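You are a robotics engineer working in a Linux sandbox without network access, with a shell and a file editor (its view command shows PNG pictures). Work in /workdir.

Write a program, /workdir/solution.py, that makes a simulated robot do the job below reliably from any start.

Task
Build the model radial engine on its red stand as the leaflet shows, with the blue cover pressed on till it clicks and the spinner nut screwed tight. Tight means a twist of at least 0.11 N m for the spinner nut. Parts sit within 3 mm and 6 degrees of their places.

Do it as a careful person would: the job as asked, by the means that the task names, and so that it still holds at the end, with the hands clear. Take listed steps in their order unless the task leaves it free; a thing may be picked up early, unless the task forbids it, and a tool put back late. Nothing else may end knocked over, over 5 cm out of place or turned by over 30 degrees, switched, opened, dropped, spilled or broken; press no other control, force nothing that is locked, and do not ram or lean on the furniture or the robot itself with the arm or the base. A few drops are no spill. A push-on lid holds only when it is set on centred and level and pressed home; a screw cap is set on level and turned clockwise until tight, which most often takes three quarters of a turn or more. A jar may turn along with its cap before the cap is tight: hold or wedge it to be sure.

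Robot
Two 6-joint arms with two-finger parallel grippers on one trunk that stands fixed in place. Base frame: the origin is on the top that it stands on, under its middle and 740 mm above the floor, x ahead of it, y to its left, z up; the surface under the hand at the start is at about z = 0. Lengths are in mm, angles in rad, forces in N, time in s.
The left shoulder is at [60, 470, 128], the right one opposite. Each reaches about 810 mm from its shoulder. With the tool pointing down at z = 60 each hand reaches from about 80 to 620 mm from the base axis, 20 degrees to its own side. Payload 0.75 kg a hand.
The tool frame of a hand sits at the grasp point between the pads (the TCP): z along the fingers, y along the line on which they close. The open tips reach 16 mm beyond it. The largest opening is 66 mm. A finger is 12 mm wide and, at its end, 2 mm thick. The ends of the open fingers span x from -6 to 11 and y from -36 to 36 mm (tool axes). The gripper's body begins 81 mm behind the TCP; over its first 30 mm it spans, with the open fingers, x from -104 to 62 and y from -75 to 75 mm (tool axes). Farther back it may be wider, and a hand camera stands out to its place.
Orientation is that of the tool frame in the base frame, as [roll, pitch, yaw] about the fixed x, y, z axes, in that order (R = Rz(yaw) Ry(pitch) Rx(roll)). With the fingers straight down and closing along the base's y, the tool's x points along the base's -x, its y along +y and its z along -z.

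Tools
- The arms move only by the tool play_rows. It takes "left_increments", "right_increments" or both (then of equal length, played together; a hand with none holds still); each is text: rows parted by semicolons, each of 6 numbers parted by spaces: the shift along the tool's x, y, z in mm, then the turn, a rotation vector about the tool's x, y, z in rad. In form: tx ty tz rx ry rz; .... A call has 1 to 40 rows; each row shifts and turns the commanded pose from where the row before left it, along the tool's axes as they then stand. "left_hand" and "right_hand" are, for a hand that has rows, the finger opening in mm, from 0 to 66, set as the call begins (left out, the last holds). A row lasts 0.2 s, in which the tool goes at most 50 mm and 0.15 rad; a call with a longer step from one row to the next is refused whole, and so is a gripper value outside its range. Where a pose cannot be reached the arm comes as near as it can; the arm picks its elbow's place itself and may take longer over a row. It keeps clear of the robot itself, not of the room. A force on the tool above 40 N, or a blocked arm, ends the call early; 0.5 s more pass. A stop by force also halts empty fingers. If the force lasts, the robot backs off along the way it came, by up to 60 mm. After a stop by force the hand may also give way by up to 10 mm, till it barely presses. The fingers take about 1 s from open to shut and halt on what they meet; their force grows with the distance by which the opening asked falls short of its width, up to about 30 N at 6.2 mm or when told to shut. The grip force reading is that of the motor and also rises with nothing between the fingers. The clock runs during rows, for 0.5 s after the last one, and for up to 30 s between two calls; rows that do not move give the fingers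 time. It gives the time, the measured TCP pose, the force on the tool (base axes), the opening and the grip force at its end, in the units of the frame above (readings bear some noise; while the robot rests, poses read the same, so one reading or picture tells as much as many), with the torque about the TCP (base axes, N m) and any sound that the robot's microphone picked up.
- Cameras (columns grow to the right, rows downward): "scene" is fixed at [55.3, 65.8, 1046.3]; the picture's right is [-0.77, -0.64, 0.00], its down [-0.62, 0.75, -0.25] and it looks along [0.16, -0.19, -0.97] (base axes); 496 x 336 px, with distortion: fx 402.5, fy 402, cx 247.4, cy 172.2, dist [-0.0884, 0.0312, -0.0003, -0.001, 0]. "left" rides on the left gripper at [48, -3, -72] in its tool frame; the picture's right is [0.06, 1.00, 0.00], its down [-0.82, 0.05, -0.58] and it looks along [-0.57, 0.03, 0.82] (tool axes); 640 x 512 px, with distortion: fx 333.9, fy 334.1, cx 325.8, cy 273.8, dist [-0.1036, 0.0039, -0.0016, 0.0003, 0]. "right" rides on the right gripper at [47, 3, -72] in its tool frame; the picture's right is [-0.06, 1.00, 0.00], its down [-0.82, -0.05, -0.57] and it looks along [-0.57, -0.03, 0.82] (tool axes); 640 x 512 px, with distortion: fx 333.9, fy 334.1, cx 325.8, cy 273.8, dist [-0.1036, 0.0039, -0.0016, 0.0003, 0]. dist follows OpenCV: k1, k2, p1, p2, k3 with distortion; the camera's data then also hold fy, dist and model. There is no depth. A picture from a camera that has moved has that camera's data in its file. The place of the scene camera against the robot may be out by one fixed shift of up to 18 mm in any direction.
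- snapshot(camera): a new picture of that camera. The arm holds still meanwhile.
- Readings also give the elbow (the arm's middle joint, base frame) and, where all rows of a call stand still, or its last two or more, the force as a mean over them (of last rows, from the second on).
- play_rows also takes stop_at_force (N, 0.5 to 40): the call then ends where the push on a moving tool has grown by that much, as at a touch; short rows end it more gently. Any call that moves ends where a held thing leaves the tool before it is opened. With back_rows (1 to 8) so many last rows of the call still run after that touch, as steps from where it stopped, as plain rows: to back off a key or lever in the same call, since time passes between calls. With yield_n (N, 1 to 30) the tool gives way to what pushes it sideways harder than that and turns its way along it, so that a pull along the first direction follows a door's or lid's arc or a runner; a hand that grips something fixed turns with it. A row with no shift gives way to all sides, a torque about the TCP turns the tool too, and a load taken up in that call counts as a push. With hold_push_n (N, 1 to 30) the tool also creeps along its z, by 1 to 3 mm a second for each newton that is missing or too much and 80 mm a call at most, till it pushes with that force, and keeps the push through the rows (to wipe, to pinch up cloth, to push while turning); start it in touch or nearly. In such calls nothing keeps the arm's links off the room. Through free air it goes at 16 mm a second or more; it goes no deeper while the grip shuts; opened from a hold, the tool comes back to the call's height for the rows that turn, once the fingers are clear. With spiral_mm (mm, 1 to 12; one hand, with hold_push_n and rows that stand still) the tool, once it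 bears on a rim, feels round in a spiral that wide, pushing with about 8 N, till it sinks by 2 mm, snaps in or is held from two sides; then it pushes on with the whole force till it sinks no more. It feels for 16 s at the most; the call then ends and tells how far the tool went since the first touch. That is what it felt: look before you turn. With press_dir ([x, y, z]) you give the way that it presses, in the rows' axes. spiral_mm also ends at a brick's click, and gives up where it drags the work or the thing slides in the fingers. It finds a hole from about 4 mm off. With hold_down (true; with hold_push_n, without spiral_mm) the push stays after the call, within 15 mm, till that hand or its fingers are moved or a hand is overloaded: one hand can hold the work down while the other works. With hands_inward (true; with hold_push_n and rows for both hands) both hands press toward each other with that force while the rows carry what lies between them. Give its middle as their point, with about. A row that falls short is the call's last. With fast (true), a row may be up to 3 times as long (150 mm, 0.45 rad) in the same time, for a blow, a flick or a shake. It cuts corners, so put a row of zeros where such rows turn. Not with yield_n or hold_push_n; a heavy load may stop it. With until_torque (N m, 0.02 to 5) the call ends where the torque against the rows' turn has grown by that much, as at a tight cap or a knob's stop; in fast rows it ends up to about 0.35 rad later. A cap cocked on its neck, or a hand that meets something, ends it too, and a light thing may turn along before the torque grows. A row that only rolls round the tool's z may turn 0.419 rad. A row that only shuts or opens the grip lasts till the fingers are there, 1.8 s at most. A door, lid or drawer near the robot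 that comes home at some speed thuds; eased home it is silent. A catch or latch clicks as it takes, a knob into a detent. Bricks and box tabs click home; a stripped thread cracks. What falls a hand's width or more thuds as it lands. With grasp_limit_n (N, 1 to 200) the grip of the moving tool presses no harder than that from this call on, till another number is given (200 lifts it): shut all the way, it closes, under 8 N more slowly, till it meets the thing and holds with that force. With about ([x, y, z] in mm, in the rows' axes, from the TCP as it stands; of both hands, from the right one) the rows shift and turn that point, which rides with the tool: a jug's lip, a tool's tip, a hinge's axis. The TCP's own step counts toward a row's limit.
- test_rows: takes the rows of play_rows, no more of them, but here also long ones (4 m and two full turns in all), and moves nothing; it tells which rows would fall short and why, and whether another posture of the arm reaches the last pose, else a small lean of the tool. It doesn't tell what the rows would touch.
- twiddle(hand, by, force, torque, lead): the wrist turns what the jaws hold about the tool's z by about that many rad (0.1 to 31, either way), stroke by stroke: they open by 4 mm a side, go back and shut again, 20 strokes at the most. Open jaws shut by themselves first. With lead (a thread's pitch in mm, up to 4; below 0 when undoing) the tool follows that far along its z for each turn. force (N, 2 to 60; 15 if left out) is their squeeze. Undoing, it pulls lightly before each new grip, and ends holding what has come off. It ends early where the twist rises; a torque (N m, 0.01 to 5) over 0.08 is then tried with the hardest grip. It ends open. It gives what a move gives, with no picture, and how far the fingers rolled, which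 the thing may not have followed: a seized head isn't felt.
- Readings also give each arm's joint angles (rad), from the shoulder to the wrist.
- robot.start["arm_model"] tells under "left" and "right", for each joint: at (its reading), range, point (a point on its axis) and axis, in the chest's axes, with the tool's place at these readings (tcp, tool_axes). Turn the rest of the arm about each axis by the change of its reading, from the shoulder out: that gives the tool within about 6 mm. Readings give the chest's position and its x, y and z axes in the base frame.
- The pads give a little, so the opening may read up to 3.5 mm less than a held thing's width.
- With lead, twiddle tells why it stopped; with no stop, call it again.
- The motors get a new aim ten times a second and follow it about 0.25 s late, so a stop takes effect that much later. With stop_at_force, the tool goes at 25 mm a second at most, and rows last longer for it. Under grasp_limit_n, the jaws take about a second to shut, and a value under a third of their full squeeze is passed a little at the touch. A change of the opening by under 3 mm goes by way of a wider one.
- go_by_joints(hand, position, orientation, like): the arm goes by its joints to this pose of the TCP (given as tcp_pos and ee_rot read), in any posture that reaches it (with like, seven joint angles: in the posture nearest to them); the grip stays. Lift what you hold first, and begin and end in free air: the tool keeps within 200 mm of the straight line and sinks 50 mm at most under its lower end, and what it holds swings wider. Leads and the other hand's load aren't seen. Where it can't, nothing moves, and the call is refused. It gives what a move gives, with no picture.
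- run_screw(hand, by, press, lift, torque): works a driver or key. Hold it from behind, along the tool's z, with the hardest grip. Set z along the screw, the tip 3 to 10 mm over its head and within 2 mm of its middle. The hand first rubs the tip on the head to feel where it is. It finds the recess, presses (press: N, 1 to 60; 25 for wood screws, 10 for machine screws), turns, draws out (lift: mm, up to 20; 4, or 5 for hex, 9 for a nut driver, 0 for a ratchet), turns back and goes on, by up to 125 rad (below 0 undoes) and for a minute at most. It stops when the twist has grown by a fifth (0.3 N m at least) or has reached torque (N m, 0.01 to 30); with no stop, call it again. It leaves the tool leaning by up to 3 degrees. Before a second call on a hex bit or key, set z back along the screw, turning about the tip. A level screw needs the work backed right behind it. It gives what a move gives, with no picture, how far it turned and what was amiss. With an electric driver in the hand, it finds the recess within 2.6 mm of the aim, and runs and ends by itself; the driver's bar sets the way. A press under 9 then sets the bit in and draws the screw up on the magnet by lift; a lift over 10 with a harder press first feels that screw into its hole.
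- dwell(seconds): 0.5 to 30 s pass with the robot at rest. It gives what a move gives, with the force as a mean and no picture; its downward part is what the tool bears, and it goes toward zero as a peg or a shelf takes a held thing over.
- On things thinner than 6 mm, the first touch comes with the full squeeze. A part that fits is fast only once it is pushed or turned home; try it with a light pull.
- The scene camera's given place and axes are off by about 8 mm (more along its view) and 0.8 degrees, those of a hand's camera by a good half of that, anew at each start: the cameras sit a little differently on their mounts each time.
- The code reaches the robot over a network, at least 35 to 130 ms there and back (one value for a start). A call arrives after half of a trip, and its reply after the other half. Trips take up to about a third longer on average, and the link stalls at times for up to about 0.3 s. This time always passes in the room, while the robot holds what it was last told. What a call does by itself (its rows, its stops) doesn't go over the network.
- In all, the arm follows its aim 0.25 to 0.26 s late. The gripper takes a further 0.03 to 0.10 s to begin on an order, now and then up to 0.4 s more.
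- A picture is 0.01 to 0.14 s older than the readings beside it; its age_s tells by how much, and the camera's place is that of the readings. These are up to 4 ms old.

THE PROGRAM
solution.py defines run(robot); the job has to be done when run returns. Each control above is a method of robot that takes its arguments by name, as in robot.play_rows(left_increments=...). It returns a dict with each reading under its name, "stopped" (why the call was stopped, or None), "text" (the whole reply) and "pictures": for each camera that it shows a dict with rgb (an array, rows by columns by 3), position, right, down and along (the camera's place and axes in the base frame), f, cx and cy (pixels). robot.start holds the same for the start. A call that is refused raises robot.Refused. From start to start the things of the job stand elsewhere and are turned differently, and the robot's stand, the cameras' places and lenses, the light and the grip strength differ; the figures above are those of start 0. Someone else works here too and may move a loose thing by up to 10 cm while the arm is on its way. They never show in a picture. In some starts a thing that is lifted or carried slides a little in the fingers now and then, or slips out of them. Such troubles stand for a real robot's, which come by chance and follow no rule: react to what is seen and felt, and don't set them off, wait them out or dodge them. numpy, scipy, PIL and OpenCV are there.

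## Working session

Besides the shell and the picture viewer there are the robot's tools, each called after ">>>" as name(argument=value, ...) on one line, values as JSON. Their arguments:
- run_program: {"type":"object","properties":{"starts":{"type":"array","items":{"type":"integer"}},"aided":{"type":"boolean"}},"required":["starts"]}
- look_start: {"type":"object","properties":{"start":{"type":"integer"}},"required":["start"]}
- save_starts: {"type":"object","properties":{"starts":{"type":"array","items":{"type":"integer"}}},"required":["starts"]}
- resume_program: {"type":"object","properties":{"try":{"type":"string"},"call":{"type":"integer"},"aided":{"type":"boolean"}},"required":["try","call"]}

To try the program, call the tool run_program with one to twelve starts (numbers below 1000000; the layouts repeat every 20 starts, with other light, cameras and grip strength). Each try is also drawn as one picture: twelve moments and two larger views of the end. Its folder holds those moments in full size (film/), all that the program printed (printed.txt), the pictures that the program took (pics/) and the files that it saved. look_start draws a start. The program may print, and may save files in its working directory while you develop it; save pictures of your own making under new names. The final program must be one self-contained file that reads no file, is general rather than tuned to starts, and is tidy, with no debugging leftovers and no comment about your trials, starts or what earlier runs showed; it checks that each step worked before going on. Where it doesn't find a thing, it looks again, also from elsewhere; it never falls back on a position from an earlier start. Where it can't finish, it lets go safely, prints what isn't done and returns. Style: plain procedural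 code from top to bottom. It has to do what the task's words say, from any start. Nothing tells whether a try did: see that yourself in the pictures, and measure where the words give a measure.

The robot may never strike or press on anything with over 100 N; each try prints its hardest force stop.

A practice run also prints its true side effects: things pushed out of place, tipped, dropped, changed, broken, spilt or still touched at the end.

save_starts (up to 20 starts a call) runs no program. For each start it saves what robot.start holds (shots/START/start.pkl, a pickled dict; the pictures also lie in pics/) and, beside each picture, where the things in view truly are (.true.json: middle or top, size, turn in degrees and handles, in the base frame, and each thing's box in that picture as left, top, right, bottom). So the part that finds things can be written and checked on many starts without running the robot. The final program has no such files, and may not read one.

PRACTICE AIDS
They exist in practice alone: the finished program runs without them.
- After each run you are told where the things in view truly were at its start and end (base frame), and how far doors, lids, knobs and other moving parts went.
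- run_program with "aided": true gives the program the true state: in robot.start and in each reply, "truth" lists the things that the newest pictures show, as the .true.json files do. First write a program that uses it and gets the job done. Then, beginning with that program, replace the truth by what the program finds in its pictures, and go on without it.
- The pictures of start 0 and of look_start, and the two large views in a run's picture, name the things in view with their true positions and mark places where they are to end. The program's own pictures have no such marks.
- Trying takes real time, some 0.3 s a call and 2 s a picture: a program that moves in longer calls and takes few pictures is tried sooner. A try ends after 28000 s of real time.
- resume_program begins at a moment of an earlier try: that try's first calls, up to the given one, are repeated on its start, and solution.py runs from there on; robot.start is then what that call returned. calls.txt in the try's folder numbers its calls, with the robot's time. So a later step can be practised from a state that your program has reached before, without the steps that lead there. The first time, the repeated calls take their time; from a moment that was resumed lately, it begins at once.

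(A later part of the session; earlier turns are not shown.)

```bash
cd /workdir; cat src/50_find.py src/55_survey.py
```

```text
# ---------------------------------------------------------------- finding the parts

MAT_COLOUR = np.float32([62, 95, 76])
COLOURS = dict(  # log of red over green, of blue over green and of brightness: middle, then spread
    mat=[(-.41, -.22, 4.2), (.07, .05, .4)], table=[(.15, -.29, 4.95), (.04, .05, .35)], blue=[(-.15, .12, 4.6), (.08, .06, .5)],
    grey=[(.02, -.04, 4.8), (.05, .06, .45)], black=[(.03, -.08, 3.3), (.12, .1, .45)], brass=[(.15, -1.2, 4.2), (.17, .4, .8)],
    orange=[(.46, -.48, 4.5), (.08, .15, .35)], red=[(.55, -.08, 4.1), (.15, .06, .4)])
LOOKS = dict(steel=dict(grey=1, black=.6, table=.1, mat=.1), shiny=dict(grey=1, black=.8, table=.8, mat=.8), black=dict(black=1, grey=.75),
             blue=dict(blue=1, grey=.2), red=dict(red=1),
             brass=dict(brass=1, grey=.25, orange=.2), copper=dict(orange=1, red=.3), wood=dict(orange=1, brass=.3, red=.2))


def develop(arm, pic):
    """Even out the camera's colour cast by the mat's green, and name the colour of each pixel."""
    pic.tones = cv2.GaussianBlur(np.float32(pic.rgb), (0, 0), .6) * np.float32(MAT_COLOUR / arm.green)
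    del pic.rgb
    r, g, b = cv2.split(np.log(cv2.GaussianBlur(pic.tones, (0, 0), .7) + 3))
    features = r - g, b - g, (r + g + b) / 3
    cost = [3.5 * np.log1p(sum(((f - m) / s) ** 2 for f, m, s in zip(features, *colour)) / 4) + np.log(np.prod(colour[1])).item()
            for colour in COLOURS.values()]
    pic.names = np.uint8(np.where(pic.free > 0, np.argmin(cost, 0), len(COLOURS)))


def colour_at(pic, X):
    """The index into COLOURS of what shows at each point; one beyond the last where nothing does."""
    u, v = np.moveaxis(np.int32(project(pic, X) + 1.5) - 1, -1, 0)
    rows, columns = pic.names.shape
    inside = (u >= 0) & (u < columns) & (v >= 0) & (v < rows)
    return np.where(inside, pic.names[v * inside, u * inside], len(COLOURS))


def likeness(paints, unseen):
    return np.array([[LOOKS[paint].get(name, 0) for name in COLOURS] + [unseen] for paint in paints], np.float32)


def colour_match(kind, T, pictures, count=150):
    """For each pose in T: how much of the shape's face has its own colours in the pictures."""
    pick = slice(0, None, len(kind.skin) // count + 1)
    X, normals = apply(T, kind.skin[pick]), kind.normals[pick] @ np.swapaxes(T[..., :3, :3], -1, -2)
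    table, total, weights = likeness(kind.paints[pick], .3), 0, 0
    for pic in pictures:
        to, names = pic.camera[:3, 3] - X, colour_at(pic, X)
        weight = np.maximum(np.sum(normals * to, -1), 0) / norm(to) ** 3 * np.where(names < len(COLOURS), 1, .3)
        total, weights = total + np.sum(weight * table[np.arange(len(table)), names], -1), weights + weight.sum(-1)
    return total / weights


def ground_height(X):
    return np.where(off_board(X) < 0, MAT, 0.)


def rested(kind, T):
    """The pose that a shape comes to when it is let down at T onto table and board."""
    points = np.vstack([kind.skin[::len(kind.skin) // 200 + 1], kind.corners]) - kind.middle
    T = T @ shift(*kind.middle)
    tips = np.c_[np.zeros((9, 3)), np.vstack([np.zeros(3), circle(2.5 * DEG, 0, 8)])]
    for _ in range(18):
        options = nudged(T, tips)
        X = apply(options, points)
        options[:, 2, 3] += (ground_height(X) - X[..., 2]).max(1)
        best = np.argmin(options[:, 2, 3] + .05 * (np.arange(9) > 0))
        T = options[best]
        if best == 0:
            break
    return T @ shift(*-kind.middle)


def best_views(pictures, X, count=3):
    """The pictures that show the points X best."""
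    def merit(pic):
        to = pic.camera[:3, 3] - X.mean(0)
        return np.mean(colour_at(pic, X) < len(COLOURS)) ** 2 * unit(to)[2] / norm(to)

    ranked = sorted(pictures, key=merit, reverse=True)[:count]
    return [pic for pic in ranked if merit(pic) > max(.4 * merit(ranked[0]), 5e-4)]


def spots_for(kind, pictures, places, cell=2.):
    """Where the pictures, laid flat, show a patch of this kind's colour and outline: position and heading, best first."""
    low, high = places.min(0) - kind.radius, places.max(0) + kind.radius
    X = np.stack(np.meshgrid(np.arange(low[0], high[0], cell), np.arange(low[1], high[1], cell), [0.], indexing='ij'), -1)[:, :, 0]
    plain = kind.paints != 'shiny'
    top = kind.skin[plain & (kind.normals[:, 2] > .5)]
    X[..., 2] = ground_height(X) * 1.3 + np.median(top[:, 2]) - kind.skin[:, 2].min()
    table, total, weights = likeness(set(kind.paints[plain]), 0).max(0), 0, 1e-6
    for pic in pictures:
        to, names = pic.camera[:3, 3] - X, colour_at(pic, X)
        weight = (names < len(COLOURS)) * unit(to)[..., 2] ** 4 / norm(to) ** 2 * 1e5
        total, weights = total + weight * table[names], weights + weight
    flat = np.float32(total / (weights + .03))
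    half, headings, scores = int(kind.radius / cell) + 6, np.arange(kind.headings) * np.pi / kind.headings, []
    for angle in headings:
        patch = np.zeros((2 * half + 1,) * 2, np.uint8)
        patch[tuple(np.int32(apply(turn(z=angle), kind.skin[plain & (kind.normals[:, 2] > -.5)] - kind.middle)[:, :2] / cell + half + .5).T)] = 1
        patch = cv2.morphologyEx(patch, cv2.MORPH_CLOSE, np.ones((2, 2)))
        halo = cv2.dilate(patch, np.ones((11, 11))) - cv2.dilate(patch, np.ones((3, 3)))
        scores.append(cv2.filter2D(flat, -1, patch / patch.sum() - halo / halo.sum()))
    score = np.max(scores, 0)
    peaks = np.argwhere((score == cv2.dilate(score, np.ones((13, 13)))) & (score > .1))
    spots = [Bag(at=X[i, j], heading=headings[np.argmax([s[i, j] for s in scores])], score=score[i, j]) for i, j in peaks]
    return sorted((s for s in spots if norm(places[:, :2] - s.at[:2]).min() < 30), key=lambda s: -s.score)


def levelled(kind, T):
    """T laid flat if it nearly is, and on the ground if it nearly is; also whether it lies flat."""
    ups = np.array([T[:3, :3] @ lie[2, :3] for lie in kind.lies + kind.odd_lies])
    up = ups[np.argmax(ups[:, 2])]
    flat = up[2] > np.cos(6 * DEG)
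    if flat:
        T = nudged(T @ shift(*kind.middle), np.r_[0, 0, 0, np.cross(up, UP)]) @ shift(*-kind.middle)
    X = apply(T, np.vstack([kind.skin, kind.corners]))
    gap = above_ground(X).min()
    return shift(z=-gap * (abs(gap) < 3.5)) @ T, flat


def judged(thing, T, pictures, prior, stages=(7, 4, 2.5)):
    fit = fit_shape(thing, T, pictures, prior, stages)
    fit.colour = colour_match(thing.kind, fit.pose, pictures, 400)
    fit.score = fit.match * fit.colour ** .5
    fit.good = fit.match > (.33 if {'shiny', 'brass'} & set(thing.kind.paints) else .42) and fit.colour > .42
    return fit


def pose_at(thing, spot, pictures, lies):
    """The best fit of a thing near a spot, whichever way it lies."""
    kind, fits = thing.kind, []
    for lie in lies:
        T = shift(*spot.at) @ turn(z=spot.heading) @ lie @ shift(*-kind.middle)
        for size in (1, .4):
            T = rested(kind, T)
            jolts = RANDOM.normal(size=(200, 6)) * [4, 4, 0, 0, 0, 5 / kind.radius] * size
            jolts[:, 2] = RANDOM.choice([0, 7], 200) * (off_board(spot.at) < 0)
            options = nudged(T, jolts)
            T = options[np.argsort(colour_match(kind, options, pictures))[-8:]].mean(0)
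            T[:3, :3] = Rotation.from_matrix(T[:3, :3]).as_matrix()
        sway = 12 if kind.headings > 1 else 6
        fit = judged(thing, T, pictures, near(T, 4, (sway, sway, 10)))
        sunk = -above_ground(apply(fit.pose, kind.corners)).min()
        fit.score -= .02 * max(sunk - 2, 0) + .01 * max(-sunk - 10, 0)
        fits.append(fit)
    return max(fits, key=lambda fit: fit.score)


def blank_engine(pic):
    """Take the colours of the engine and its parts out of a picture, lest they pass for a loose part's."""
    for thing in S.things:
        if thing.pose is not None and on_stand(thing):
            X = apply(thing.pose, thing.kind.skin)
            X = X[(X[:, 2] > STAND_TOP + 20) & (apply(inv(pic.camera), X)[:, 2] > 30)]
            if len(X):
                cv2.fillConvexPoly(pic.names, cv2.convexHull(np.int32(project(pic, X))), len(COLOURS))


def find(things, pictures, places, odd=False):
    """Give poses to lost things of one kind, as far as the pictures show such things at places not yet taken."""
    kind, fits = things[0].kind, []
    spots = [s for s in spots_for(kind, pictures, places)
             if off_furniture(s.at, S.arms[0].stand) > 3 and off_things(s.at[None])[0] > 2 and norm(s.at[:2]) > 60]
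    for spot in spots[:len(things) + 3]:
        views = best_views(pictures, spot.at + kind.skin[::50] - kind.middle)
        if views and spot.score > .3:
            fit = pose_at(things[0], spot, views, kind.lies + kind.odd_lies * odd)
            dbg('  spot', kind.name, spot.at, '%.2f %.2f %.2f' % (spot.score, fit.match, fit.colour), told(fit.pose))  # DBG
            fits += [(fit.score * spot.score, fit.pose)] * int(fit.good)
    things = list(things)
    for _, T in sorted(fits, key=lambda fit: -fit[0]):
        if things and np.mean(off_things(apply(T, kind.skin)) < -1) < .05:
            things.pop().pose = levelled(kind, T)[0]


def edge_match(thing, T, pic, blur):
    """For each pose in T, all near the thing's own: how well its outline lies on edges that are within blur pixels."""
    X, across = outline(thing.kind, apply(inv(thing.pose), pic.camera[:3, 3]), 90)
    shown = unobstructed(pic, apply(thing.pose, X), thing, S.things)
    if shown.sum() < 8:
        return np.ones(len(T))
    uv = project(pic, apply(T, X[shown]))
    step = blur * unit(project(pic, apply(T, (X + .1 * across)[shown])) - uv)
    inner, outer = sample(pic.tones, uv - step), sample(pic.tones, uv + step)
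    change = norm(outer - inner) / ((inner + outer).mean(-1) / 2 + 20) * (np.minimum(inner, outer).max(-1) > 0)
    return np.mean(change / (change + .3), -1)


def refit(thing, pic, mm, degrees, axes=np.eye(4), pivot=None):
    """The best fit in one picture near the pose that the thing is thought to have. It may have shifted by about
    mm along the given axes, and turned by about degrees round a pivot in its own frame."""
    pivot = shift(*(thing.kind.middle if pivot is None else pivot))
    prior = near(thing.pose @ pivot, mm, degrees, axes)
    scale = np.r_[np.broadcast_to(mm, 3), np.broadcast_to(degrees, 3) * DEG]

    def jolted(d):
        return nudged(thing.pose @ pivot, ((d * scale).reshape(-1, 2, 3) @ axes[:3, :3].T).reshape(-1, 6)) @ inv(pivot)

    jolts = RANDOM.normal(size=(900, 6)) * RANDOM.uniform(.4, 1.6, (900, 1))
    for blur, size in ((4, .35), (3, .2), (2, 0)):
        T = jolted(jolts)
        merit = edge_match(thing, T, pic, blur) * colour_match(thing.kind, T, [pic], 80) - .001 * norm(jolts) ** 2
        best = jolts[np.argsort(-merit)]
        jolts = np.vstack([best[:30], np.repeat(best[:30], 15, 0) + RANDOM.normal(size=(450, 6)) * size])
    starts = [np.zeros(6)]
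    for d in best[:60]:
        if len(starts) < 5 and norm(np.array(starts) - d).min() > .8:
            starts.append(d)

    def best_fit(poses):
        fits = [judged(thing, T, [pic], lambda U: prior(U @ pivot), (5, 3.5, 2.5)) for T in poses]
        return max(fits, key=lambda fit: fit.score - .002 * np.sum(prior(fit.pose @ pivot) ** 2))

    fit = best_fit(jolted(np.array(starts)))
    if fit.points:
        sizes, ways = np.linalg.eigh(fit.weight * np.outer(*[np.repeat([1, 1 / thing.kind.radius], 3)] * 2))
        vague = ways.T[:2] * np.repeat([1, 1 / thing.kind.radius], 3)
        fit = best_fit(nudged(fit.pose, np.array([(0, 0), (2, 0), (-2, 0), (0, 1.5), (0, -1.5)]) @ vague))
    return fit


# ---------------------------------------------------------------- calibration

MODEL_GUESS = np.r_[np.zeros(6), .015, 350, 0, 0, np.zeros(8)]
MODEL_SPREAD = np.r_[.03, .015, .015, .06, .04, .04, .008, 150, 150, 1.5, 4, 4, 5, .005, .005, .005, .004, .007]


def set_model(arm, x):
    arm.model = x
    arm.zero, arm.flex, arm.stand = x[:6], x[6], x[7:10]
    arm.mount = nudged(arm.given_mount, x[10:16])
    arm.base = shift(*arm.shoulder - arm.stand) @ turn(*x[16:]) @ shift(*-arm.shoulder)


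def whitener(weight, least):
    return np.linalg.inv(np.linalg.cholesky(np.linalg.inv(weight) + np.diag(np.square(least))))


def fit_model(arm):
    """Joint zeros, flex, the stand's place and the camera's seat, from the measured camera poses."""
    q = np.array([s.q for s in arm.sightings])
    seen = np.array([s.camera for s in arm.sightings])
    whiten = np.array([whitener(s.weight, np.r_[np.where(s.sure, .4, 30), .4, .0015, .0015, .0015]) for s in arm.sightings])

    def misfit(x):
        set_model(arm, x)
        tips = arm.tips.whiten @ difference(arm.mount @ arm.tips.pose, np.eye(4)) if arm.tips else []
        return np.r_[(whiten @ difference(seen, tool_at(arm, q) @ arm.mount)[..., None]).ravel(), tips, (x - MODEL_GUESS) / MODEL_SPREAD]

    arm.drift = np.zeros(6)
    fit = least_squares(misfit, arm.model, x_scale=MODEL_SPREAD, loss='soft_l1', f_scale=2., max_nfev=40)
    misfit(fit.x)
    if arm.tips: dbg(arm.name, 'misfit', np.sqrt(np.mean(fit.fun[:6 * len(q) + 6].reshape(-1, 6) ** 2, axis=1)).round(1), 'zero', arm.zero / DEG, 'stand', arm.stand, 'mount', arm.model[10:13])  # DBG


def learn_from(arm, pic):
    """Measure a picture's camera pose from the mat, and fit the arm's model to it. False if the mat doesn't tell it."""
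    first = len(arm.sightings) < 3
    fit = camera_from_grid(pic, first)
    if fit is None or fit.share < .75:
        return False
    for reach in (200, 20) if first else (20,):
        squares, leads = squares_off(pic, fit.camera, reach)
        fit.camera = shift(*-squares) @ fit.camera
    if leads.min() < 10 * first:
        return False
    colour = np.median(pic.rgb[green(pic) * pic.free > 0], 0)
    arm.sightings.append(Bag(q=pic.q, camera=fit.camera, weight=fit.weight, sure=leads > 45, colour=colour))
    arm.green = np.median([s.colour for s in arm.sightings], 0)
    fit_model(arm)
    return True


def learn_fingertips(arm, pictures):
    """Pin the camera's seat down by the open fingers, which stand out in the mean of many pictures."""
    mean = Bag(rgb=sum(np.float32(pic.rgb) for pic in pictures) / len(pictures), K=arm.lens.K, dist=arm.lens.dist,
               camera=arm.mount, free=np.ones(arm.lens.size, np.uint8))
    develop(arm, mean)
    fit = fit_shape(Bag(kind=S.kinds.fingertips, held=False), np.eye(4), [mean], near(np.eye(4), 2, 1), (12, 7, 4, 2.5), among=[])
    dbg('tips', difference(fit.pose, np.eye(4)) / [1, 1, 1, DEG, DEG, DEG], round(fit.match, 2), fit.points)  # DBG
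    if fit.match > .3:
        arm.tips = Bag(pose=inv(arm.mount) @ fit.pose, whiten=whitener(fit.weight, [.1, .1, .1, .004, .02, .003]))
        fit_model(arm)


# ---------------------------------------------------------------- looking around

SIGHT = np.array([-np.sin(17 * DEG), 0, np.cos(17 * DEG)])
STANCES = np.array([upright(yaw * DEG, lean * DEG) @ turn(x=roll * DEG)
                    for yaw in range(0, 360, 20) for lean in (-20, -5, 10, 25) for roll in (-20, 0, 20)])


def viewpoints(arm, target, distance):
    """Joint angles at which the hand's camera sees target from that far, clear of the fingers."""
    T = STANCES.copy()
    T[:, :3, 3] = target - T[:, :3, :3] @ (arm.mount[:3, 3] + distance * SIGHT)
    q = joints_for(arm, T)
    return q[within_reach(arm, T, q)]


def novelty(q, earlier):
    return np.min([norm((q - e) * [1, 1, 1, 1, 1, .4]) for e in earlier] + [np.full(len(q), 1.2)], 0)


def go_to_best(arm, options, merit):
    """Travel to the best of many joint angles that is free. False if none is."""
    for q in options[np.argsort(-merit)][:60]:
        if clearance(arm, tool_at(arm, q), OPEN) > 10 and route(arm, q, OPEN):
            travel(arm, q, OPEN)
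            return True
    return False


def covered(arm, camera, places):
    """Which places a camera sees well, or each of many cameras."""
    to = camera[..., None, :3, 3] - places
    free = sample(past_fingers(arm, OPEN), project(arm.lens, places, camera)) > 0
    engine = norm(places[:, :2] + to[..., :2] * (45 / to[..., 2:])) < 50
    return free & ~engine & (norm(to) < 420) & (unit(to)[..., 2] > .68)


def survey(arm, places, pictures, take, distance=300):
    """Add pictures until nearly every place is in two of them."""
    for _ in range(9):
        seen = sum((covered(arm, pic.camera, places) for pic in pictures), np.zeros(len(places)))
        want = np.maximum(2 - seen, 0) ** 2
        if want.sum() <= .1 * len(places):
            break
        options = np.vstack([viewpoints(arm, target, distance) for target in RANDOM.choice(places, 8, p=want / want.sum())])
        gain = covered(arm, tool_at(arm, options) @ arm.mount, places) @ want
        merit = gain * (.3 + novelty(options, [pic.q for pic in pictures])) / (8 + norm(options - arm.q))
        if not gain.any() or not go_to_best(arm, options, merit):
            break
        pictures.append(take(arm))
    return pictures


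def work_area(arm):
    """Places on this arm's half of the table."""
    x, y = np.meshgrid(np.arange(70, 580, 25.), np.arange(-20, 430, 25.) * arm.side)
    X = np.c_[x.ravel(), y.ravel(), np.full(x.size, 15.)] - arm.stand
    return X[(off_furniture(X, arm.stand) > 10) & (norm(X[:, :2]) > STAND_RADIUS)]


def study(arm):
    pic = snapshot(arm)
    learn_from(arm, pic)
    return pic


def get_bearings(arm):
    """Calibrate an arm on the mat while it looks over its half of the table. Gives the pictures."""
    pictures, tried = [], []
    while len(pictures) < 3:
        options = viewpoints(arm, [0, 15 * arm.side, STAND_TOP], 310)
        merit = novelty(options, tried) - .15 * norm(options - arm.q) - .8 * tilt(tool_at(arm, options))
        if len(tried) == 9 or not go_to_best(arm, options, merit):
            raise Trouble('the %s camera does not find the red stand on its mat' % arm.name)
        tried.append(arm.q)
        pic = snapshot(arm)
        if learn_from(arm, pic):
            pictures.append(pic)
    learn_fingertips(arm, survey(arm, work_area(arm), pictures, study))
    for pic in pictures:
        place_by_model(arm, pic)
        place_by_grid(arm, pic)
        develop(arm, pic)
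    return pictures


def take_turn(arm):
    """Get the other arm out of the way."""
    for other in S.arms:
        if other is not arm and norm(other.q - other.home) > .15:
            travel(other, other.home)


def take_stock():
    """Calibrate both arms and find the parts."""
    pictures = []
    for arm in S.arms:
        take_turn(arm)
        pictures += get_bearings(arm)
    places = np.vstack([work_area(arm) for arm in S.arms])
    for name in ('exhaust', 'propeller', 'cover', 'ignition', 'cylinder', 'nut', 'housing', 'spacer'):
        find(S.parts[name], pictures, places)
    S.views = [Bag(camera=pic.camera, K=pic.K, dist=pic.dist, names=pic.names) for pic in pictures]


def search(thing):
    """Look for a part: first around where it was last, then all over the table."""
    for reach in (130, np.inf) if thing.last is not None else (np.inf,):
        middle = np.zeros(3) if thing.last is None else thing.last
        for arm in sorted(S.arms, key=lambda arm: norm(arm.shoulder - arm.stand - middle)):
            places = work_area(arm)
            places = places[norm((places - middle)[:, :2]) < reach]
            if thing.pose is None and len(places):
                take_turn(arm)
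                pictures = survey(arm, places, [], look, 260)
                for pic in pictures:
                    blank_engine(pic)
                if pictures:
                    find([thing], pictures, places, odd=True)
    if thing.pose is None:
        raise Trouble('the %s is nowhere to be seen' % thing.kind.name)


def lose(thing):
    thing.last, thing.pose, thing.held, thing.failed = thing.pose[:3, 3], None, False, []
```

```bash
cd /workdir; cat src/60_plan.py
```

```text
# ---------------------------------------------------------------- planning grips

TIP = shift(*-FINGERTIP)
HOVER, LIFT, LAST_STRETCH = 40., 34., 19.
ROOM_TO_TAKE, ROOM_TO_LEAVE = 12., 7.
DETOUR = 1.5


def grips(options):
    """Tool poses in a part's frame, with the part's width there and how much worse than the best each is."""
    poses, gaps, costs, seating = map(np.array, zip(*options))
    return Bag(poses=poses, gaps=gaps, costs=costs, seating=seating)


def side_grips(gap, heights, yaws=(0,)):
    return grips([(shift(z=height + 5 * abs(np.sin(lean))) @ upright(yaw, lean) @ TIP, gap,
                   ((lean - .1) / .7) ** 2 + 4 * yaw ** 2 + .15 * (height - heights[0]), abs(lean) < .75)
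                  for lean in np.arange(-50, 51, 10) * DEG for height in heights for yaw in yaws])


def ring_grips():
    return grips([(shift(0, -56.5, 5) @ turn(x=roll * DEG) @ upright(yaw, lean * DEG) @ shift(z=6) @ TIP, 10, (lean / 15) ** 2, True)
                  for roll in (10, 20, 30) for yaw in (0, np.pi) for lean in (-15, 0, 15)])


def cylinder_grips():
    """Across the barrel, with the camera over the foot to seat it; and from end to end, to roll it over."""
    across = [(shift(-8, 0, 0) @ turn(x=roll * DEG) @ upright(yaw, lean * DEG) @ shift(z=5) @ TIP, 23,
               (wrap(roll, 180) / 30) ** 2 + ((lean - 12) / 35) ** 2 + .3 * (yaw != 0), abs(roll) < 90 and abs(lean) < 40 and yaw == 0)
              for roll in (-20, -10, 0, 10, 20, 180) for yaw in (np.pi, 0) for lean in (-48, -32, -24, -16, -8, 0, 8, 16, 24, 32, 48)]
    along = [(turn(x=roll * DEG) @ upright(yaw) @ TIP, 56.6, 1., False) for roll in range(0, 360, 10) for yaw in (np.pi / 2, -np.pi / 2)]
    return grips(across + along)


def teach_handling(kinds):
    """For each kind: its grips, the turns that leave it the same, its seat on the engine, the point that goes
    in first, and its gates: the heights over the seat at which it meets something narrow, and how true it must be there."""
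    round_about = 24
    for kind, holds, count, seat, gates in (
            (kinds.exhaust, ring_grips(), round_about, shift(z=33), [(6, .6)]),
            (kinds.cylinder, cylinder_grips(), 1, shift(53.4, 0, 57.5), [(18.5, .33)]),
            (kinds.cover, side_grips(31.8, [9.5]), round_about, shift(z=67.1), [(67.9, .9), (39.4, .35)]),
            (kinds.ignition, side_grips(44.8, [1.6]), round_about, shift(z=73.9), [(12.6, .45)]),
            (kinds.housing, side_grips(32.5, [1.5]), round_about, shift(z=86.7), [(48.3, .9), (19.8, .35)]),
            (kinds.propeller, side_grips(25.5, [2.5, 5, 8], (-.25, 0, .25)), 2, shift(z=106.8) @ turn(z=np.pi / 2), [(28.2, .35)]),
            (kinds.spacer, side_grips(22.7, [1.4]), round_about, shift(z=118.8), [(16.2, .4)]),
            (kinds.nut, side_grips(25.8, [1.5]), round_about, shift(z=133.3), [(2, .35)])):
        kind.grips, kind.seat, kind.gates = holds, seat, gates
        kind.turns = np.array([turn(z=2 * np.pi * k / count) for k in range(count)])
        kind.nose = (-26.5, 0, -9) if kind is kinds.cylinder else (0, 0, 0)


def seen_free(X):
    """Whether some picture showed bare ground behind each of these points."""
    free = np.zeros(X.shape[:-1], bool)
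    for pic in S.views:
        eye = pic.camera[:3, 3]
        behind = X + (X - eye) * (X[..., 2:] - MAT / 2) / (eye[2] - X[..., 2:])
        free |= colour_at(pic, X) == np.where(off_board(behind) < 0, list(COLOURS).index('mat'), list(COLOURS).index('table'))
    return free


def strain(arm, T, rise):
    """How awkward these tool poses are; infinite where the arm cannot reach them, or not from behind and above."""
    q = joints_for(arm, T)
    able = within_reach(arm, T, q) & (T[..., 2, 2] < -.45)
    for other in (T @ shift(z=-HOVER), shift(z=rise) @ T):
        able &= within_reach(arm, other, joints_for(arm, other))
    cost = (np.arccos(np.clip(-T[..., 2, 2], -1, 1)) / .9) ** 2 + 2 * np.maximum(.9 - q[..., 2], 0) + .15 * q[..., 3] ** 2
    return np.where(able, cost, np.inf)


def crowding(arm, T, opening, thing):
    """How cramped the hand is at each of these poses and behind them; infinite where it doesn't fit."""
    room = np.minimum(*[clearance(arm, T @ shift(z=-back), min(opening, OPEN), but=[thing]) for back in (0, HOVER / 2)])
    return np.where(room > .6, .25 * np.maximum(4.5 - room, 0), np.inf)


def visits(arm, thing, poses, room, rise, usable=True):
    """The cost of having the hand at the thing, for each of its poses (rows) and grips (columns)."""
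    holds = thing.kind.grips
    T = poses[:, None] @ holds.poses
    cost = np.where(usable, strain(arm, T, rise), np.inf)
    for gap in np.unique(holds.gaps):
        rows, columns = np.nonzero(np.isfinite(cost) & (holds.gaps == gap))
        for first in range(0, len(rows), 60):
            some = rows[first:first + 60], columns[first:first + 60]
            cost[some] += crowding(arm, T[some], gap + room, thing)
    return cost


def taking(arm, thing):
    """Like visits, for picking the thing up. Unseen spots and grips that have failed count against."""
    kind = thing.kind
    poses = thing.pose @ kind.turns
    cost = visits(arm, thing, poses, ROOM_TO_TAKE, lift_for(thing))
    rows, columns = np.nonzero(np.isfinite(cost))
    T = poses[rows] @ kind.grips.poses[columns]
    if len(T) and not on_stand(thing):
        tips = np.array([(x, y, 16.) for x in (-2, 3, 8) for y in (-1, 1)]) * (kind.grips.gaps[columns, None, None] * [0, .5, 0] + [1, 7, 1])
        cost[rows, columns] += 1.2 * (1 - seen_free(apply(T, tips)).mean(1))
    for failed in thing.failed:
        cost[rows, columns] += 2 * np.exp(-(norm(T[:, :3, :3] - failed[:3, :3]).sum(1) / 1.2) ** 2)
    return cost


def lift_for(thing):
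    """How far a thing must rise to come free of pegs, or of the engine if it is on it."""
    if not on_stand(thing):
        return LIFT
    return max(clear_height(thing.kind) + thing.kind.seat[2, 3] - thing.pose[2, 3], 10)


def clear_height(kind):
    """The height over its seat from which a part is let down."""
    return (kind.gates[0][0] if kind is S.kinds.cylinder else SHAFT_TOP - kind.seat[2, 3]) + 10


def parking_poses(thing, lie):
    """Poses on bare mat where the thing could be put down, to be taken again."""
    kind = thing.kind
    x, y = np.meshgrid(np.arange(-140, 80, 30.), np.arange(-210, 211, 30.))
    spots = np.c_[x.ravel(), y.ravel(), np.full(x.size, MAT)]
    around = spots[:, None] + np.vstack([circle(r, 2) for r in np.linspace(8, min(kind.radius + 6, 62), 4)])
    bare = ((seen_free(around).mean(1) > .97) & (off_things(around + [0, 0, 10], [thing]).min(1) > 10)
            & (norm(spots[:, :2]) > STAND_RADIUS + 45))
    spots = spots[bare][np.argsort(norm(spots[bare] - [-60, 0, 0]))][:12]
    rest = shift(z=-apply(lie, kind.corners)[:, 2].min()) @ lie
    return np.array([shift(*spot) @ turn(z=yaw * DEG) @ rest for spot in spots for yaw in range(0, 360, 30)]).reshape(-1, 4, 4)


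def parking_table(thing):
    """Parking poses, and the cost of having a hand there, by pose, arm and grip."""
    kind, holds, poses, costs = thing.kind, thing.kind.grips, [], []
    for lie in kind.lies[::2] if tilt(thing.pose) > 45 * DEG else kind.lies[:1]:
        floor = apply(lie, kind.corners)[:, 2].min()
        hands = [apply(lie @ G, np.vstack([fingers(min(gap + ROOM_TO_TAKE, OPEN)), S.body])) for G, gap in zip(holds.poses, holds.gaps)]
        base = np.where([X[:, 2].min() > floor + 1 for X in hands], holds.costs, np.inf)
        for P in parking_poses(thing, lie):
            poses.append(P)
            costs.append([strain(arm, P @ holds.poses, LIFT) + base for arm in S.arms])
    return np.array(poses), np.array(costs)


def move_of(thing, takes, which, goal, cost, parking):
    a, g = which
    holds = thing.kind.grips
    return Bag(arm=S.arms[a], thing=thing, turn=thing.kind.turns[np.argmin(takes[a, :, g])], grip=holds.poses[g], gap=holds.gaps[g],
               goal=goal, cost=cost, parking=parking)


def best_of(cost):
    return np.unravel_index(np.argmin(cost), cost.shape)


def by_parking(thing, takes, seating):
    """The best move to a parking pose from which the thing gets to its seat in at most three more; None if there is none."""
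    holds, checked = thing.kind.grips, set()
    poses, at = parking_table(thing)
    for _ in range(400 * bool(len(poses))):
        via = np.full_like(at, np.inf)
        for _ in range(3):
            onward = at + np.minimum(seating, via.min(0))
            via = at + onward.min((1, 2), keepdims=True) + DETOUR
        total = via + takes.min(1)
        p, *first = best_of(total)
        if not np.isfinite(total.min()):
            break
        unchecked = {(p, *first), (p, *best_of(onward[p]))} - checked
        if not unchecked:
            return move_of(thing, takes, first, poses[p], total.min(), True)
        for p, a, g in unchecked:
            at[p, a, g] += crowding(S.arms[a], poses[p] @ holds.poses[g], holds.gaps[g] + ROOM_TO_TAKE, thing)
        checked |= unchecked
    return None


def plan(things, seat):
    """The best next move to bring one of these like things to a seat: straight there, or to a parking pose first."""
    kind, moves = things[0].kind, []
    goals = seat @ kind.turns
    gives = np.array([visits(arm, things[0], S.engine.pose @ goals, ROOM_TO_LEAVE, clear_height(kind), kind.grips.seating) for arm in S.arms])
    seating = gives.min(1) + kind.grips.costs
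    takes = [np.array([taking(arm, thing) for arm in S.arms]) for thing in things]
    for thing, take in zip(things, takes):
        cost = take.min(1) + seating
        a, g = best_of(cost)
        moves.append(move_of(thing, take, (a, g), goals[np.argmin(gives[a, :, g])], cost[a, g], False))
    for thing, take in sorted(zip(things, takes), key=lambda pair: (pair[1] + kind.grips.costs).min()):
        best = min(move.cost for move in moves)
        if best > seating.min() + DETOUR * (1.5 + thing.parked) and not any(move.parking for move in moves):
            moves += filter(None, [by_parking(thing, take, seating)])
    return min(moves, key=lambda move: move.cost)
```

```bash
cd /workdir; cat src/70_handle.py
```

```text
# ---------------------------------------------------------------- picking and placing

def check_in_hand(arm, pic):
    """Measure how the load sits in the fingers: much as it was gripped, unless the picture shows plainly that it has slid.
    Small round parts show their tilt poorly."""
    thing, tool = arm.load, tool_at(arm)
    thing.pose, squat = tool @ thing.gripped, thing.kind.radius < 36 and len(thing.kind.turns) > 1
    pads, sway = shift(*apply(inv(thing.gripped), PADS)), (1.5, .6, 1) if squat else (3, 4, 3)
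    prior = near(thing.pose @ pads, (1, .5, 1), sway, tool)
    fits = [judged(thing, tool @ thing.in_hand, [pic], lambda T: prior(T @ pads), (4, 2.5))]
    fits += [refit(thing, pic, (2.5, .5, 3), degrees, tool, pads[:3, 3]) for degrees in [sway] * int(squat) + [(4, 8, 2.5)]]
    best = np.argmax([fit.score - doubt for fit, doubt in zip(fits, (0, .035, .12))])
    dbg('   in hand', 'SLID' * best, told(inv(tool) @ fits[best].pose, thing.gripped), '%.2f %.2f' % (fits[best].match, fits[best].colour), np.array([f.score for f in fits]), 'w', arm.width, truth_near(thing.kind, fits[best].pose))  # DBG
    if fits[best].match > .3:
        thing.in_hand = inv(tool) @ fits[best].pose
        thing.gripped = thing.in_hand if best else thing.gripped
    thing.pose = tool @ thing.in_hand


def check_engine(pic):
    """Measure where the engine stands; it is loose on the mat. Once the cover hides the crankcase, the parts on it help."""
    names = ('cylinder', 'cover', 'housing', 'spacer') * S.parts['cover'][0].done
    riders = [thing for name in names for thing in S.parts[name] if thing.done]
    flat = shift(*S.engine.pose[:2, 3]) @ turn(z=heading(S.engine.pose))
    fit = fit_shape(S.engine, flat, [pic], near(flat, (1.5, 1.5, .5), (.1, .1, 2)), count=500, riders=riders)
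    if fit.match < .38:
        wide = fit_shape(S.engine, flat, [pic], near(flat, (8, 8, .5), (.1, .1, 8)), (40, 40, 28, 20, 14, 7, 4, 2.5), 500, riders=riders)
        dbg('   WIDE', told(fit.pose), told(wide.pose), '%.2f %.2f' % (fit.match, wide.match))  # DBG
        fit = wide if wide.match > fit.match + .06 else fit
    dbg('   engine', told(fit.pose), '%.2f' % fit.match, fit.points, 'grid', getattr(pic, 'grid', None))  # DBG
    if fit.match > .28:
        moved, S.engine.pose = fit.pose @ inv(S.engine.pose), fit.pose
        for thing in S.things[1:]:
            if thing.pose is not None and not thing.held and on_stand(thing):
                thing.pose = moved @ thing.pose


def check_place(arm, thing):
    """Look at a part that should lie before the hand, and measure its pose. False if it isn't there."""
    pic = look(arm)
    if on_stand(thing):
        check_engine(pic)
        fit = refit(thing, pic, (1.2, 1.2, 2.5), (3, 3, 4))
    else:
        sway = 2 if levelled(thing.kind, thing.pose)[1] else 5
        fit = refit(thing, pic, (4, 4, .8), (sway, sway, 8))
    dbg('   place', thing.kind.name, told(fit.pose), 'moved', told(fit.pose, thing.pose), '%.2f %.2f' % (fit.match, fit.colour), truth_near(thing.kind, fit.pose))  # DBG
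    if fit.good:
        thing.pose = fit.pose
    return fit.good


def reach_round(arm, T):
    """Bring the open fingers to the tool pose T, along their own direction. False if they don't get there."""
    glide(arm, T @ shift(z=-22), 7)
    settle(arm, T @ shift(z=-22), 1.8, 4, 2.5 * DEG, tries=2)
    glide(arm, T, 4, rest=2)
    settle(arm, T, 1.3, .8, 2.5 * DEG, tries=3)
    miss = apply(inv(T) @ tool_at(arm), FINGERTIP) - FINGERTIP
    dbg('   at grip', miss)  # DBG
    return norm(miss) < 4


def pick_up(move):
    arm, thing = move.arm, move.thing
    thing.pose = thing.pose @ move.turn
    opening, planned = min(move.gap + ROOM_TO_TAKE, OPEN), thing.pose @ move.grip
    thing.failed.append(planned)
    take_turn(arm)
    travel(arm, joints_for(arm, planned @ shift(z=-HOVER)), opening)
    if not check_place(arm, thing):
        lose(thing)
        raise Trouble('the %s is not where it was' % thing.kind.name)
    T = thing.pose @ move.grip
    if norm((T - planned)[:3, 3]) > 8 or clearance(arm, T, opening, but=[thing]) < -.5:
        thing.failed.pop()
        raise Trouble('the %s has shifted' % thing.kind.name)
    if not reach_round(arm, T):
        raise Trouble('the fingers did not get round the %s' % thing.kind.name)
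    set_grip(arm, 0, 4, grasp_limit_n=200)
    dbg('   shut', arm.width, arm.squeeze)  # DBG
    if not move.gap - 7.5 < arm.width < move.gap + 3:
        raise Trouble('the fingers did not close on the %s' % thing.kind.name)
    tool, lift = tool_at(arm), lift_for(thing)
    thing.in_hand = inv(tool) @ thing.pose
    thing.in_hand[1, 3] -= apply(inv(tool) @ T, FINGERTIP)[1]
    thing.gripped, thing.held, thing.gap, arm.load = thing.in_hand, True, arm.width, thing
    plunge(arm, shift(z=min(lift, 14)) @ tool, FINGERTIP)
    glide(arm, shift(z=lift) @ tool, 6)
    check_in_hand(arm, look(arm))
    thing.failed = []


def let_go(arm):
    """Open the fingers a little and draw back."""
    thing = arm.load
    relax(arm)
    thing.pose, thing.held, arm.load = tool_at(arm) @ thing.in_hand, False, None
    set_grip(arm, thing.gap + 1 + ROOM_TO_LEAVE)
    glide(arm, tool_at(arm) @ shift(z=-HOVER), 6)


def holding_at(thing, T, height):
    """The tool pose that holds a thing so high over the pose T."""
    return shift(z=height) @ T @ inv(thing.in_hand)


def park(move):
    arm, thing = move.arm, move.thing
    travel(arm, joints_for(arm, holding_at(thing, move.goal, LIFT)))
    check_in_hand(arm, look(arm))
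    glide(arm, holding_at(thing, move.goal, 5), 6)
    settle(arm, holding_at(thing, move.goal, 5), 4, 3, 2.5 * DEG, tries=1)
    plunge(arm, holding_at(thing, move.goal, -1.5))
    let_go(arm)
    thing.pose, thing.parked = levelled(thing.kind, thing.pose)[0], thing.parked + 1
    if not check_place(arm, thing):
        lose(thing)


def sight(arm, goal):
    """Measure the load and the engine in one picture, and make sure that the load can still be seated as it is held."""
    thing, pic = arm.load, look(arm)
    check_in_hand(arm, pic)
    check_engine(pic)
    T = holding_at(thing, S.engine.pose @ goal, 0)
    if joints_for(arm, T)[2] < .45 or clearance(arm, T, thing.gap + 1, but=[thing]) < -2.5:
        raise Trouble('the %s has slid too far in the fingers' % thing.kind.name)


def off_seat(arm, goal):
    """Where the load's leading point is, against where it has to end."""
    nose = arm.load.kind.nose
    return apply(tool_at(arm) @ arm.load.in_hand, nose) - apply(S.engine.pose @ goal, nose)


def pass_gate(arm, goal, gate, across):
    """Line the load up just over a narrow place and let it in; failing that, feel around it."""
    thing = arm.load
    if off_seat(arm, goal)[2] > gate + 15:
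        glide(arm, holding_at(thing, S.engine.pose @ goal, gate + 5), 4, free=False)
        sight(arm, goal)
    for aside in np.vstack([np.zeros((2, 3)), circle(.9, 0, 4), circle(1.5, 0, 5)]):
        T, nose = holding_at(thing, S.engine.pose @ goal @ shift(*aside), gate), apply(thing.in_hand, thing.kind.nose)
        rise = jacobian(arm, nose)[:, 1]
        lean = rise[3:] / rise[2] * (.7 * gate if gate < LAST_STRETCH else 0)  # the shoulder takes it back on the way down
        settle(arm, nudged(T @ shift(*nose), np.r_[0, 0, 4, lean]) @ shift(*-nose), 2.5, 2, 1.2 * DEG, nose)
        line_up(arm, nose, apply(T, nose), across)
        dbg('   over gate', off_seat(arm, goal))  # DBG
        for _ in range(2):
            if off_seat(arm, goal)[2] > gate - 3.3:
                swing(arm, nose, off_seat(arm, goal)[2] - gate + 4.5)
                dbg('   by arm', off_seat(arm, goal))  # DBG
        sight(arm, goal)
        dbg('   gate', gate, off_seat(arm, goal))  # DBG
        if off_seat(arm, goal)[2] < max(gate - 2.3, .6) or norm(off_seat(arm, goal) / [1.2, 1.2, 2.3]) < 1:
            return
        swing(arm, nose, off_seat(arm, goal)[2] - gate - 4)
        sight(arm, goal)
    raise Trouble('the %s does not go in' % thing.kind.name)


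def snap_on(arm, nose, clicks):
    """Press ever harder till there has been a click."""
    for force in (6, 10, 15, 20, 26, 32):
        if S.clicks == clicks:
            bear_down(arm, force, nose, 3)
    return S.clicks > clicks


def insert(move):
    arm, thing, goal, clicks = move.arm, move.thing, move.goal, S.clicks
    travel(arm, joints_for(arm, holding_at(thing, S.engine.pose @ goal, clear_height(thing.kind))))
    sight(arm, goal)
    for gate, across in thing.kind.gates:
        pass_gate(arm, goal, gate, across)
    for attempt in range(3):
        if attempt:
            sight(arm, goal)
        if attempt or off_seat(arm, goal)[2] > LAST_STRETCH:
            glide(arm, holding_at(thing, S.engine.pose @ goal, 7), 4, free=False)
        nose = apply(thing.in_hand, thing.kind.nose)
        plunge(arm, holding_at(thing, S.engine.pose @ goal, -2), nose)
        thing.loose = thing.loose and not snap_on(arm, nose, clicks)
        if not thing.loose and (off_seat(arm, goal)[2] < 3.3 or S.clicks > clicks):
            break
        dbg('   STUCK', off_seat(arm, goal))  # DBG
    dbg('   down', off_seat(arm, goal))  # DBG
    let_go(arm)
    check_seat(arm, thing, goal)
    if not thing.done:
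        raise Trouble('the %s is not on its seat' % thing.kind.name)


def check_seat(arm, thing, goal):
    """Count a part as done if a picture shows it on its seat, rather than on a ledge over it or where it was left."""
    pic, fits = look(arm), []
    check_engine(pic)
    seat = S.engine.pose @ goal
    guesses = [seat] + [shift(z=gate) @ seat for gate, _ in thing.kind.gates if gate > 8]
    if thing.pose is not None and norm((thing.pose - seat)[:3, 3]) > 4:
        guesses.append(thing.pose)
    for T in guesses:
        thing.pose = T
        fits.append(refit(thing, pic, *(((.5, .5, 2.5), (3, 3, 6)) if T is seat else ((1.5, 1.5, 2.5), (5, 5, 6)))))
    fit = max(fits, key=lambda fit: fit.good + fit.score + .05 * (fit is fits[0]))
    off = inv(seat) @ fit.pose
    dbg('   ON', thing.kind.name, told(off), '%.2f %.2f' % (fit.match, fit.colour), np.array([f.score for f in fits]), truth_near(thing.kind, fit.pose))  # DBG
    slack = 2.5 if thing.kind is S.kinds.cylinder else 4
    thing.done = fit.good and norm(off[:2, 3]) < 3 and off[2, 3] < slack and tilt(off) < 8 * DEG and not thing.loose
    thing.pose = seat if thing.done and len(thing.kind.turns) > 2 else fit.pose
    if not fit.good:
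        lose(thing)


def look_at_seat(thing, goal):
    """See whether a part that was lost over the engine has dropped onto it."""
    arm, target = nearer_arm(), apply(S.engine.pose @ goal, thing.kind.middle)
    take_turn(arm)
    options = viewpoints(arm, target, 165)
    steepness = unit((tool_at(arm, options) @ arm.mount)[:, :3, 3] - target)[:, 2]
    if go_to_best(arm, options, -np.abs(steepness - .9) - .02 * norm(options - arm.q)):
        check_seat(arm, thing, goal)


def put_aside(arm):
    """Put the load down on bare mat."""
    thing = arm.load
    thing.pose = tool_at(arm) @ thing.in_hand
    poses = parking_poses(thing, max(thing.kind.lies[::2], key=lambda lie: thing.pose[2, :3] @ lie[2, :3]))
    cost = strain(arm, poses @ inv(thing.in_hand), LIFT)
    if on_stand(thing):
        glide(arm, shift(z=lift_for(thing)) @ tool_at(arm), 4, free=False)
    for P in poses[np.argsort(cost)][:np.isfinite(cost).sum()]:
        if clearance(arm, P @ inv(thing.in_hand), thing.gap + ROOM_TO_LEAVE, but=[thing]) > -2.5:
            return park(Bag(arm=arm, thing=thing, goal=P))


def recover():
    """After a mishap: hands empty and clear."""
    for arm in S.arms:
        for step in (put_aside, put_aside, let_go):
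            try:
                if arm.load:
                    step(arm)
            except Trouble as trouble:
                print('While clearing up:', trouble)
        if clearance(arm, tool_at(arm), arm.width) < 10:
            if arm.grip < arm.width - 3:
                set_grip(arm, arm.width + ROOM_TO_LEAVE)
            glide(arm, tool_at(arm) @ shift(z=-HOVER), 6)


def persist(step, *args, tries=3):
    """Do a step, and after a mishap clear up and do it again."""
    for left in reversed(range(tries)):
        try:
            return step(*args)
        except Trouble as trouble:
            dbg('TROUBLE', trouble)  # DBG
            recover()
            if not left:
                raise
            print('Trying again:', trouble)


def bring(name, slot):
    """Bring a loose part of this kind to its seat on the engine, by way of the mat where it needs another grip."""
    things = [thing for thing in S.parts[name] if not thing.done]
    seat = turn(z=slot * SECTOR) @ things[0].kind.seat
    for _ in range(5):
        for thing in things:
            if thing.pose is None and thing.last is not None and norm(thing.last[:2]) < STAND_RADIUS + 30:
                look_at_seat(thing, seat)
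                if thing.done:
                    return
            if thing.pose is None and (thing.last is not None or all(other.pose is None for other in things)):
                search(thing)
        found = [thing for thing in things if thing.pose is not None]
        begun = [thing for thing in found if thing.parked or on_stand(thing)]
        move = plan(begun or found, seat)
        if not np.isfinite(move.cost):
            lose(move.thing)
            raise Trouble('no hand can take the %s as it lies' % move.thing.kind.name)
        dbg('MOVE', move.arm.name, move.thing.kind.name, told(move.thing.pose), 'park ' + told(move.goal) if move.parking else 'seat', '%.1f' % move.cost, 'grip', told(move.grip @ turn(y=np.pi)))  # DBG
        pick_up(move)
        if not move.parking:
            return insert(move)
        park(move)
    raise Trouble('the %s does not get into a grip that seats it' % things[0].kind.name)


def mount(name, slot):
    persist(bring, name, slot, tries=8)
```

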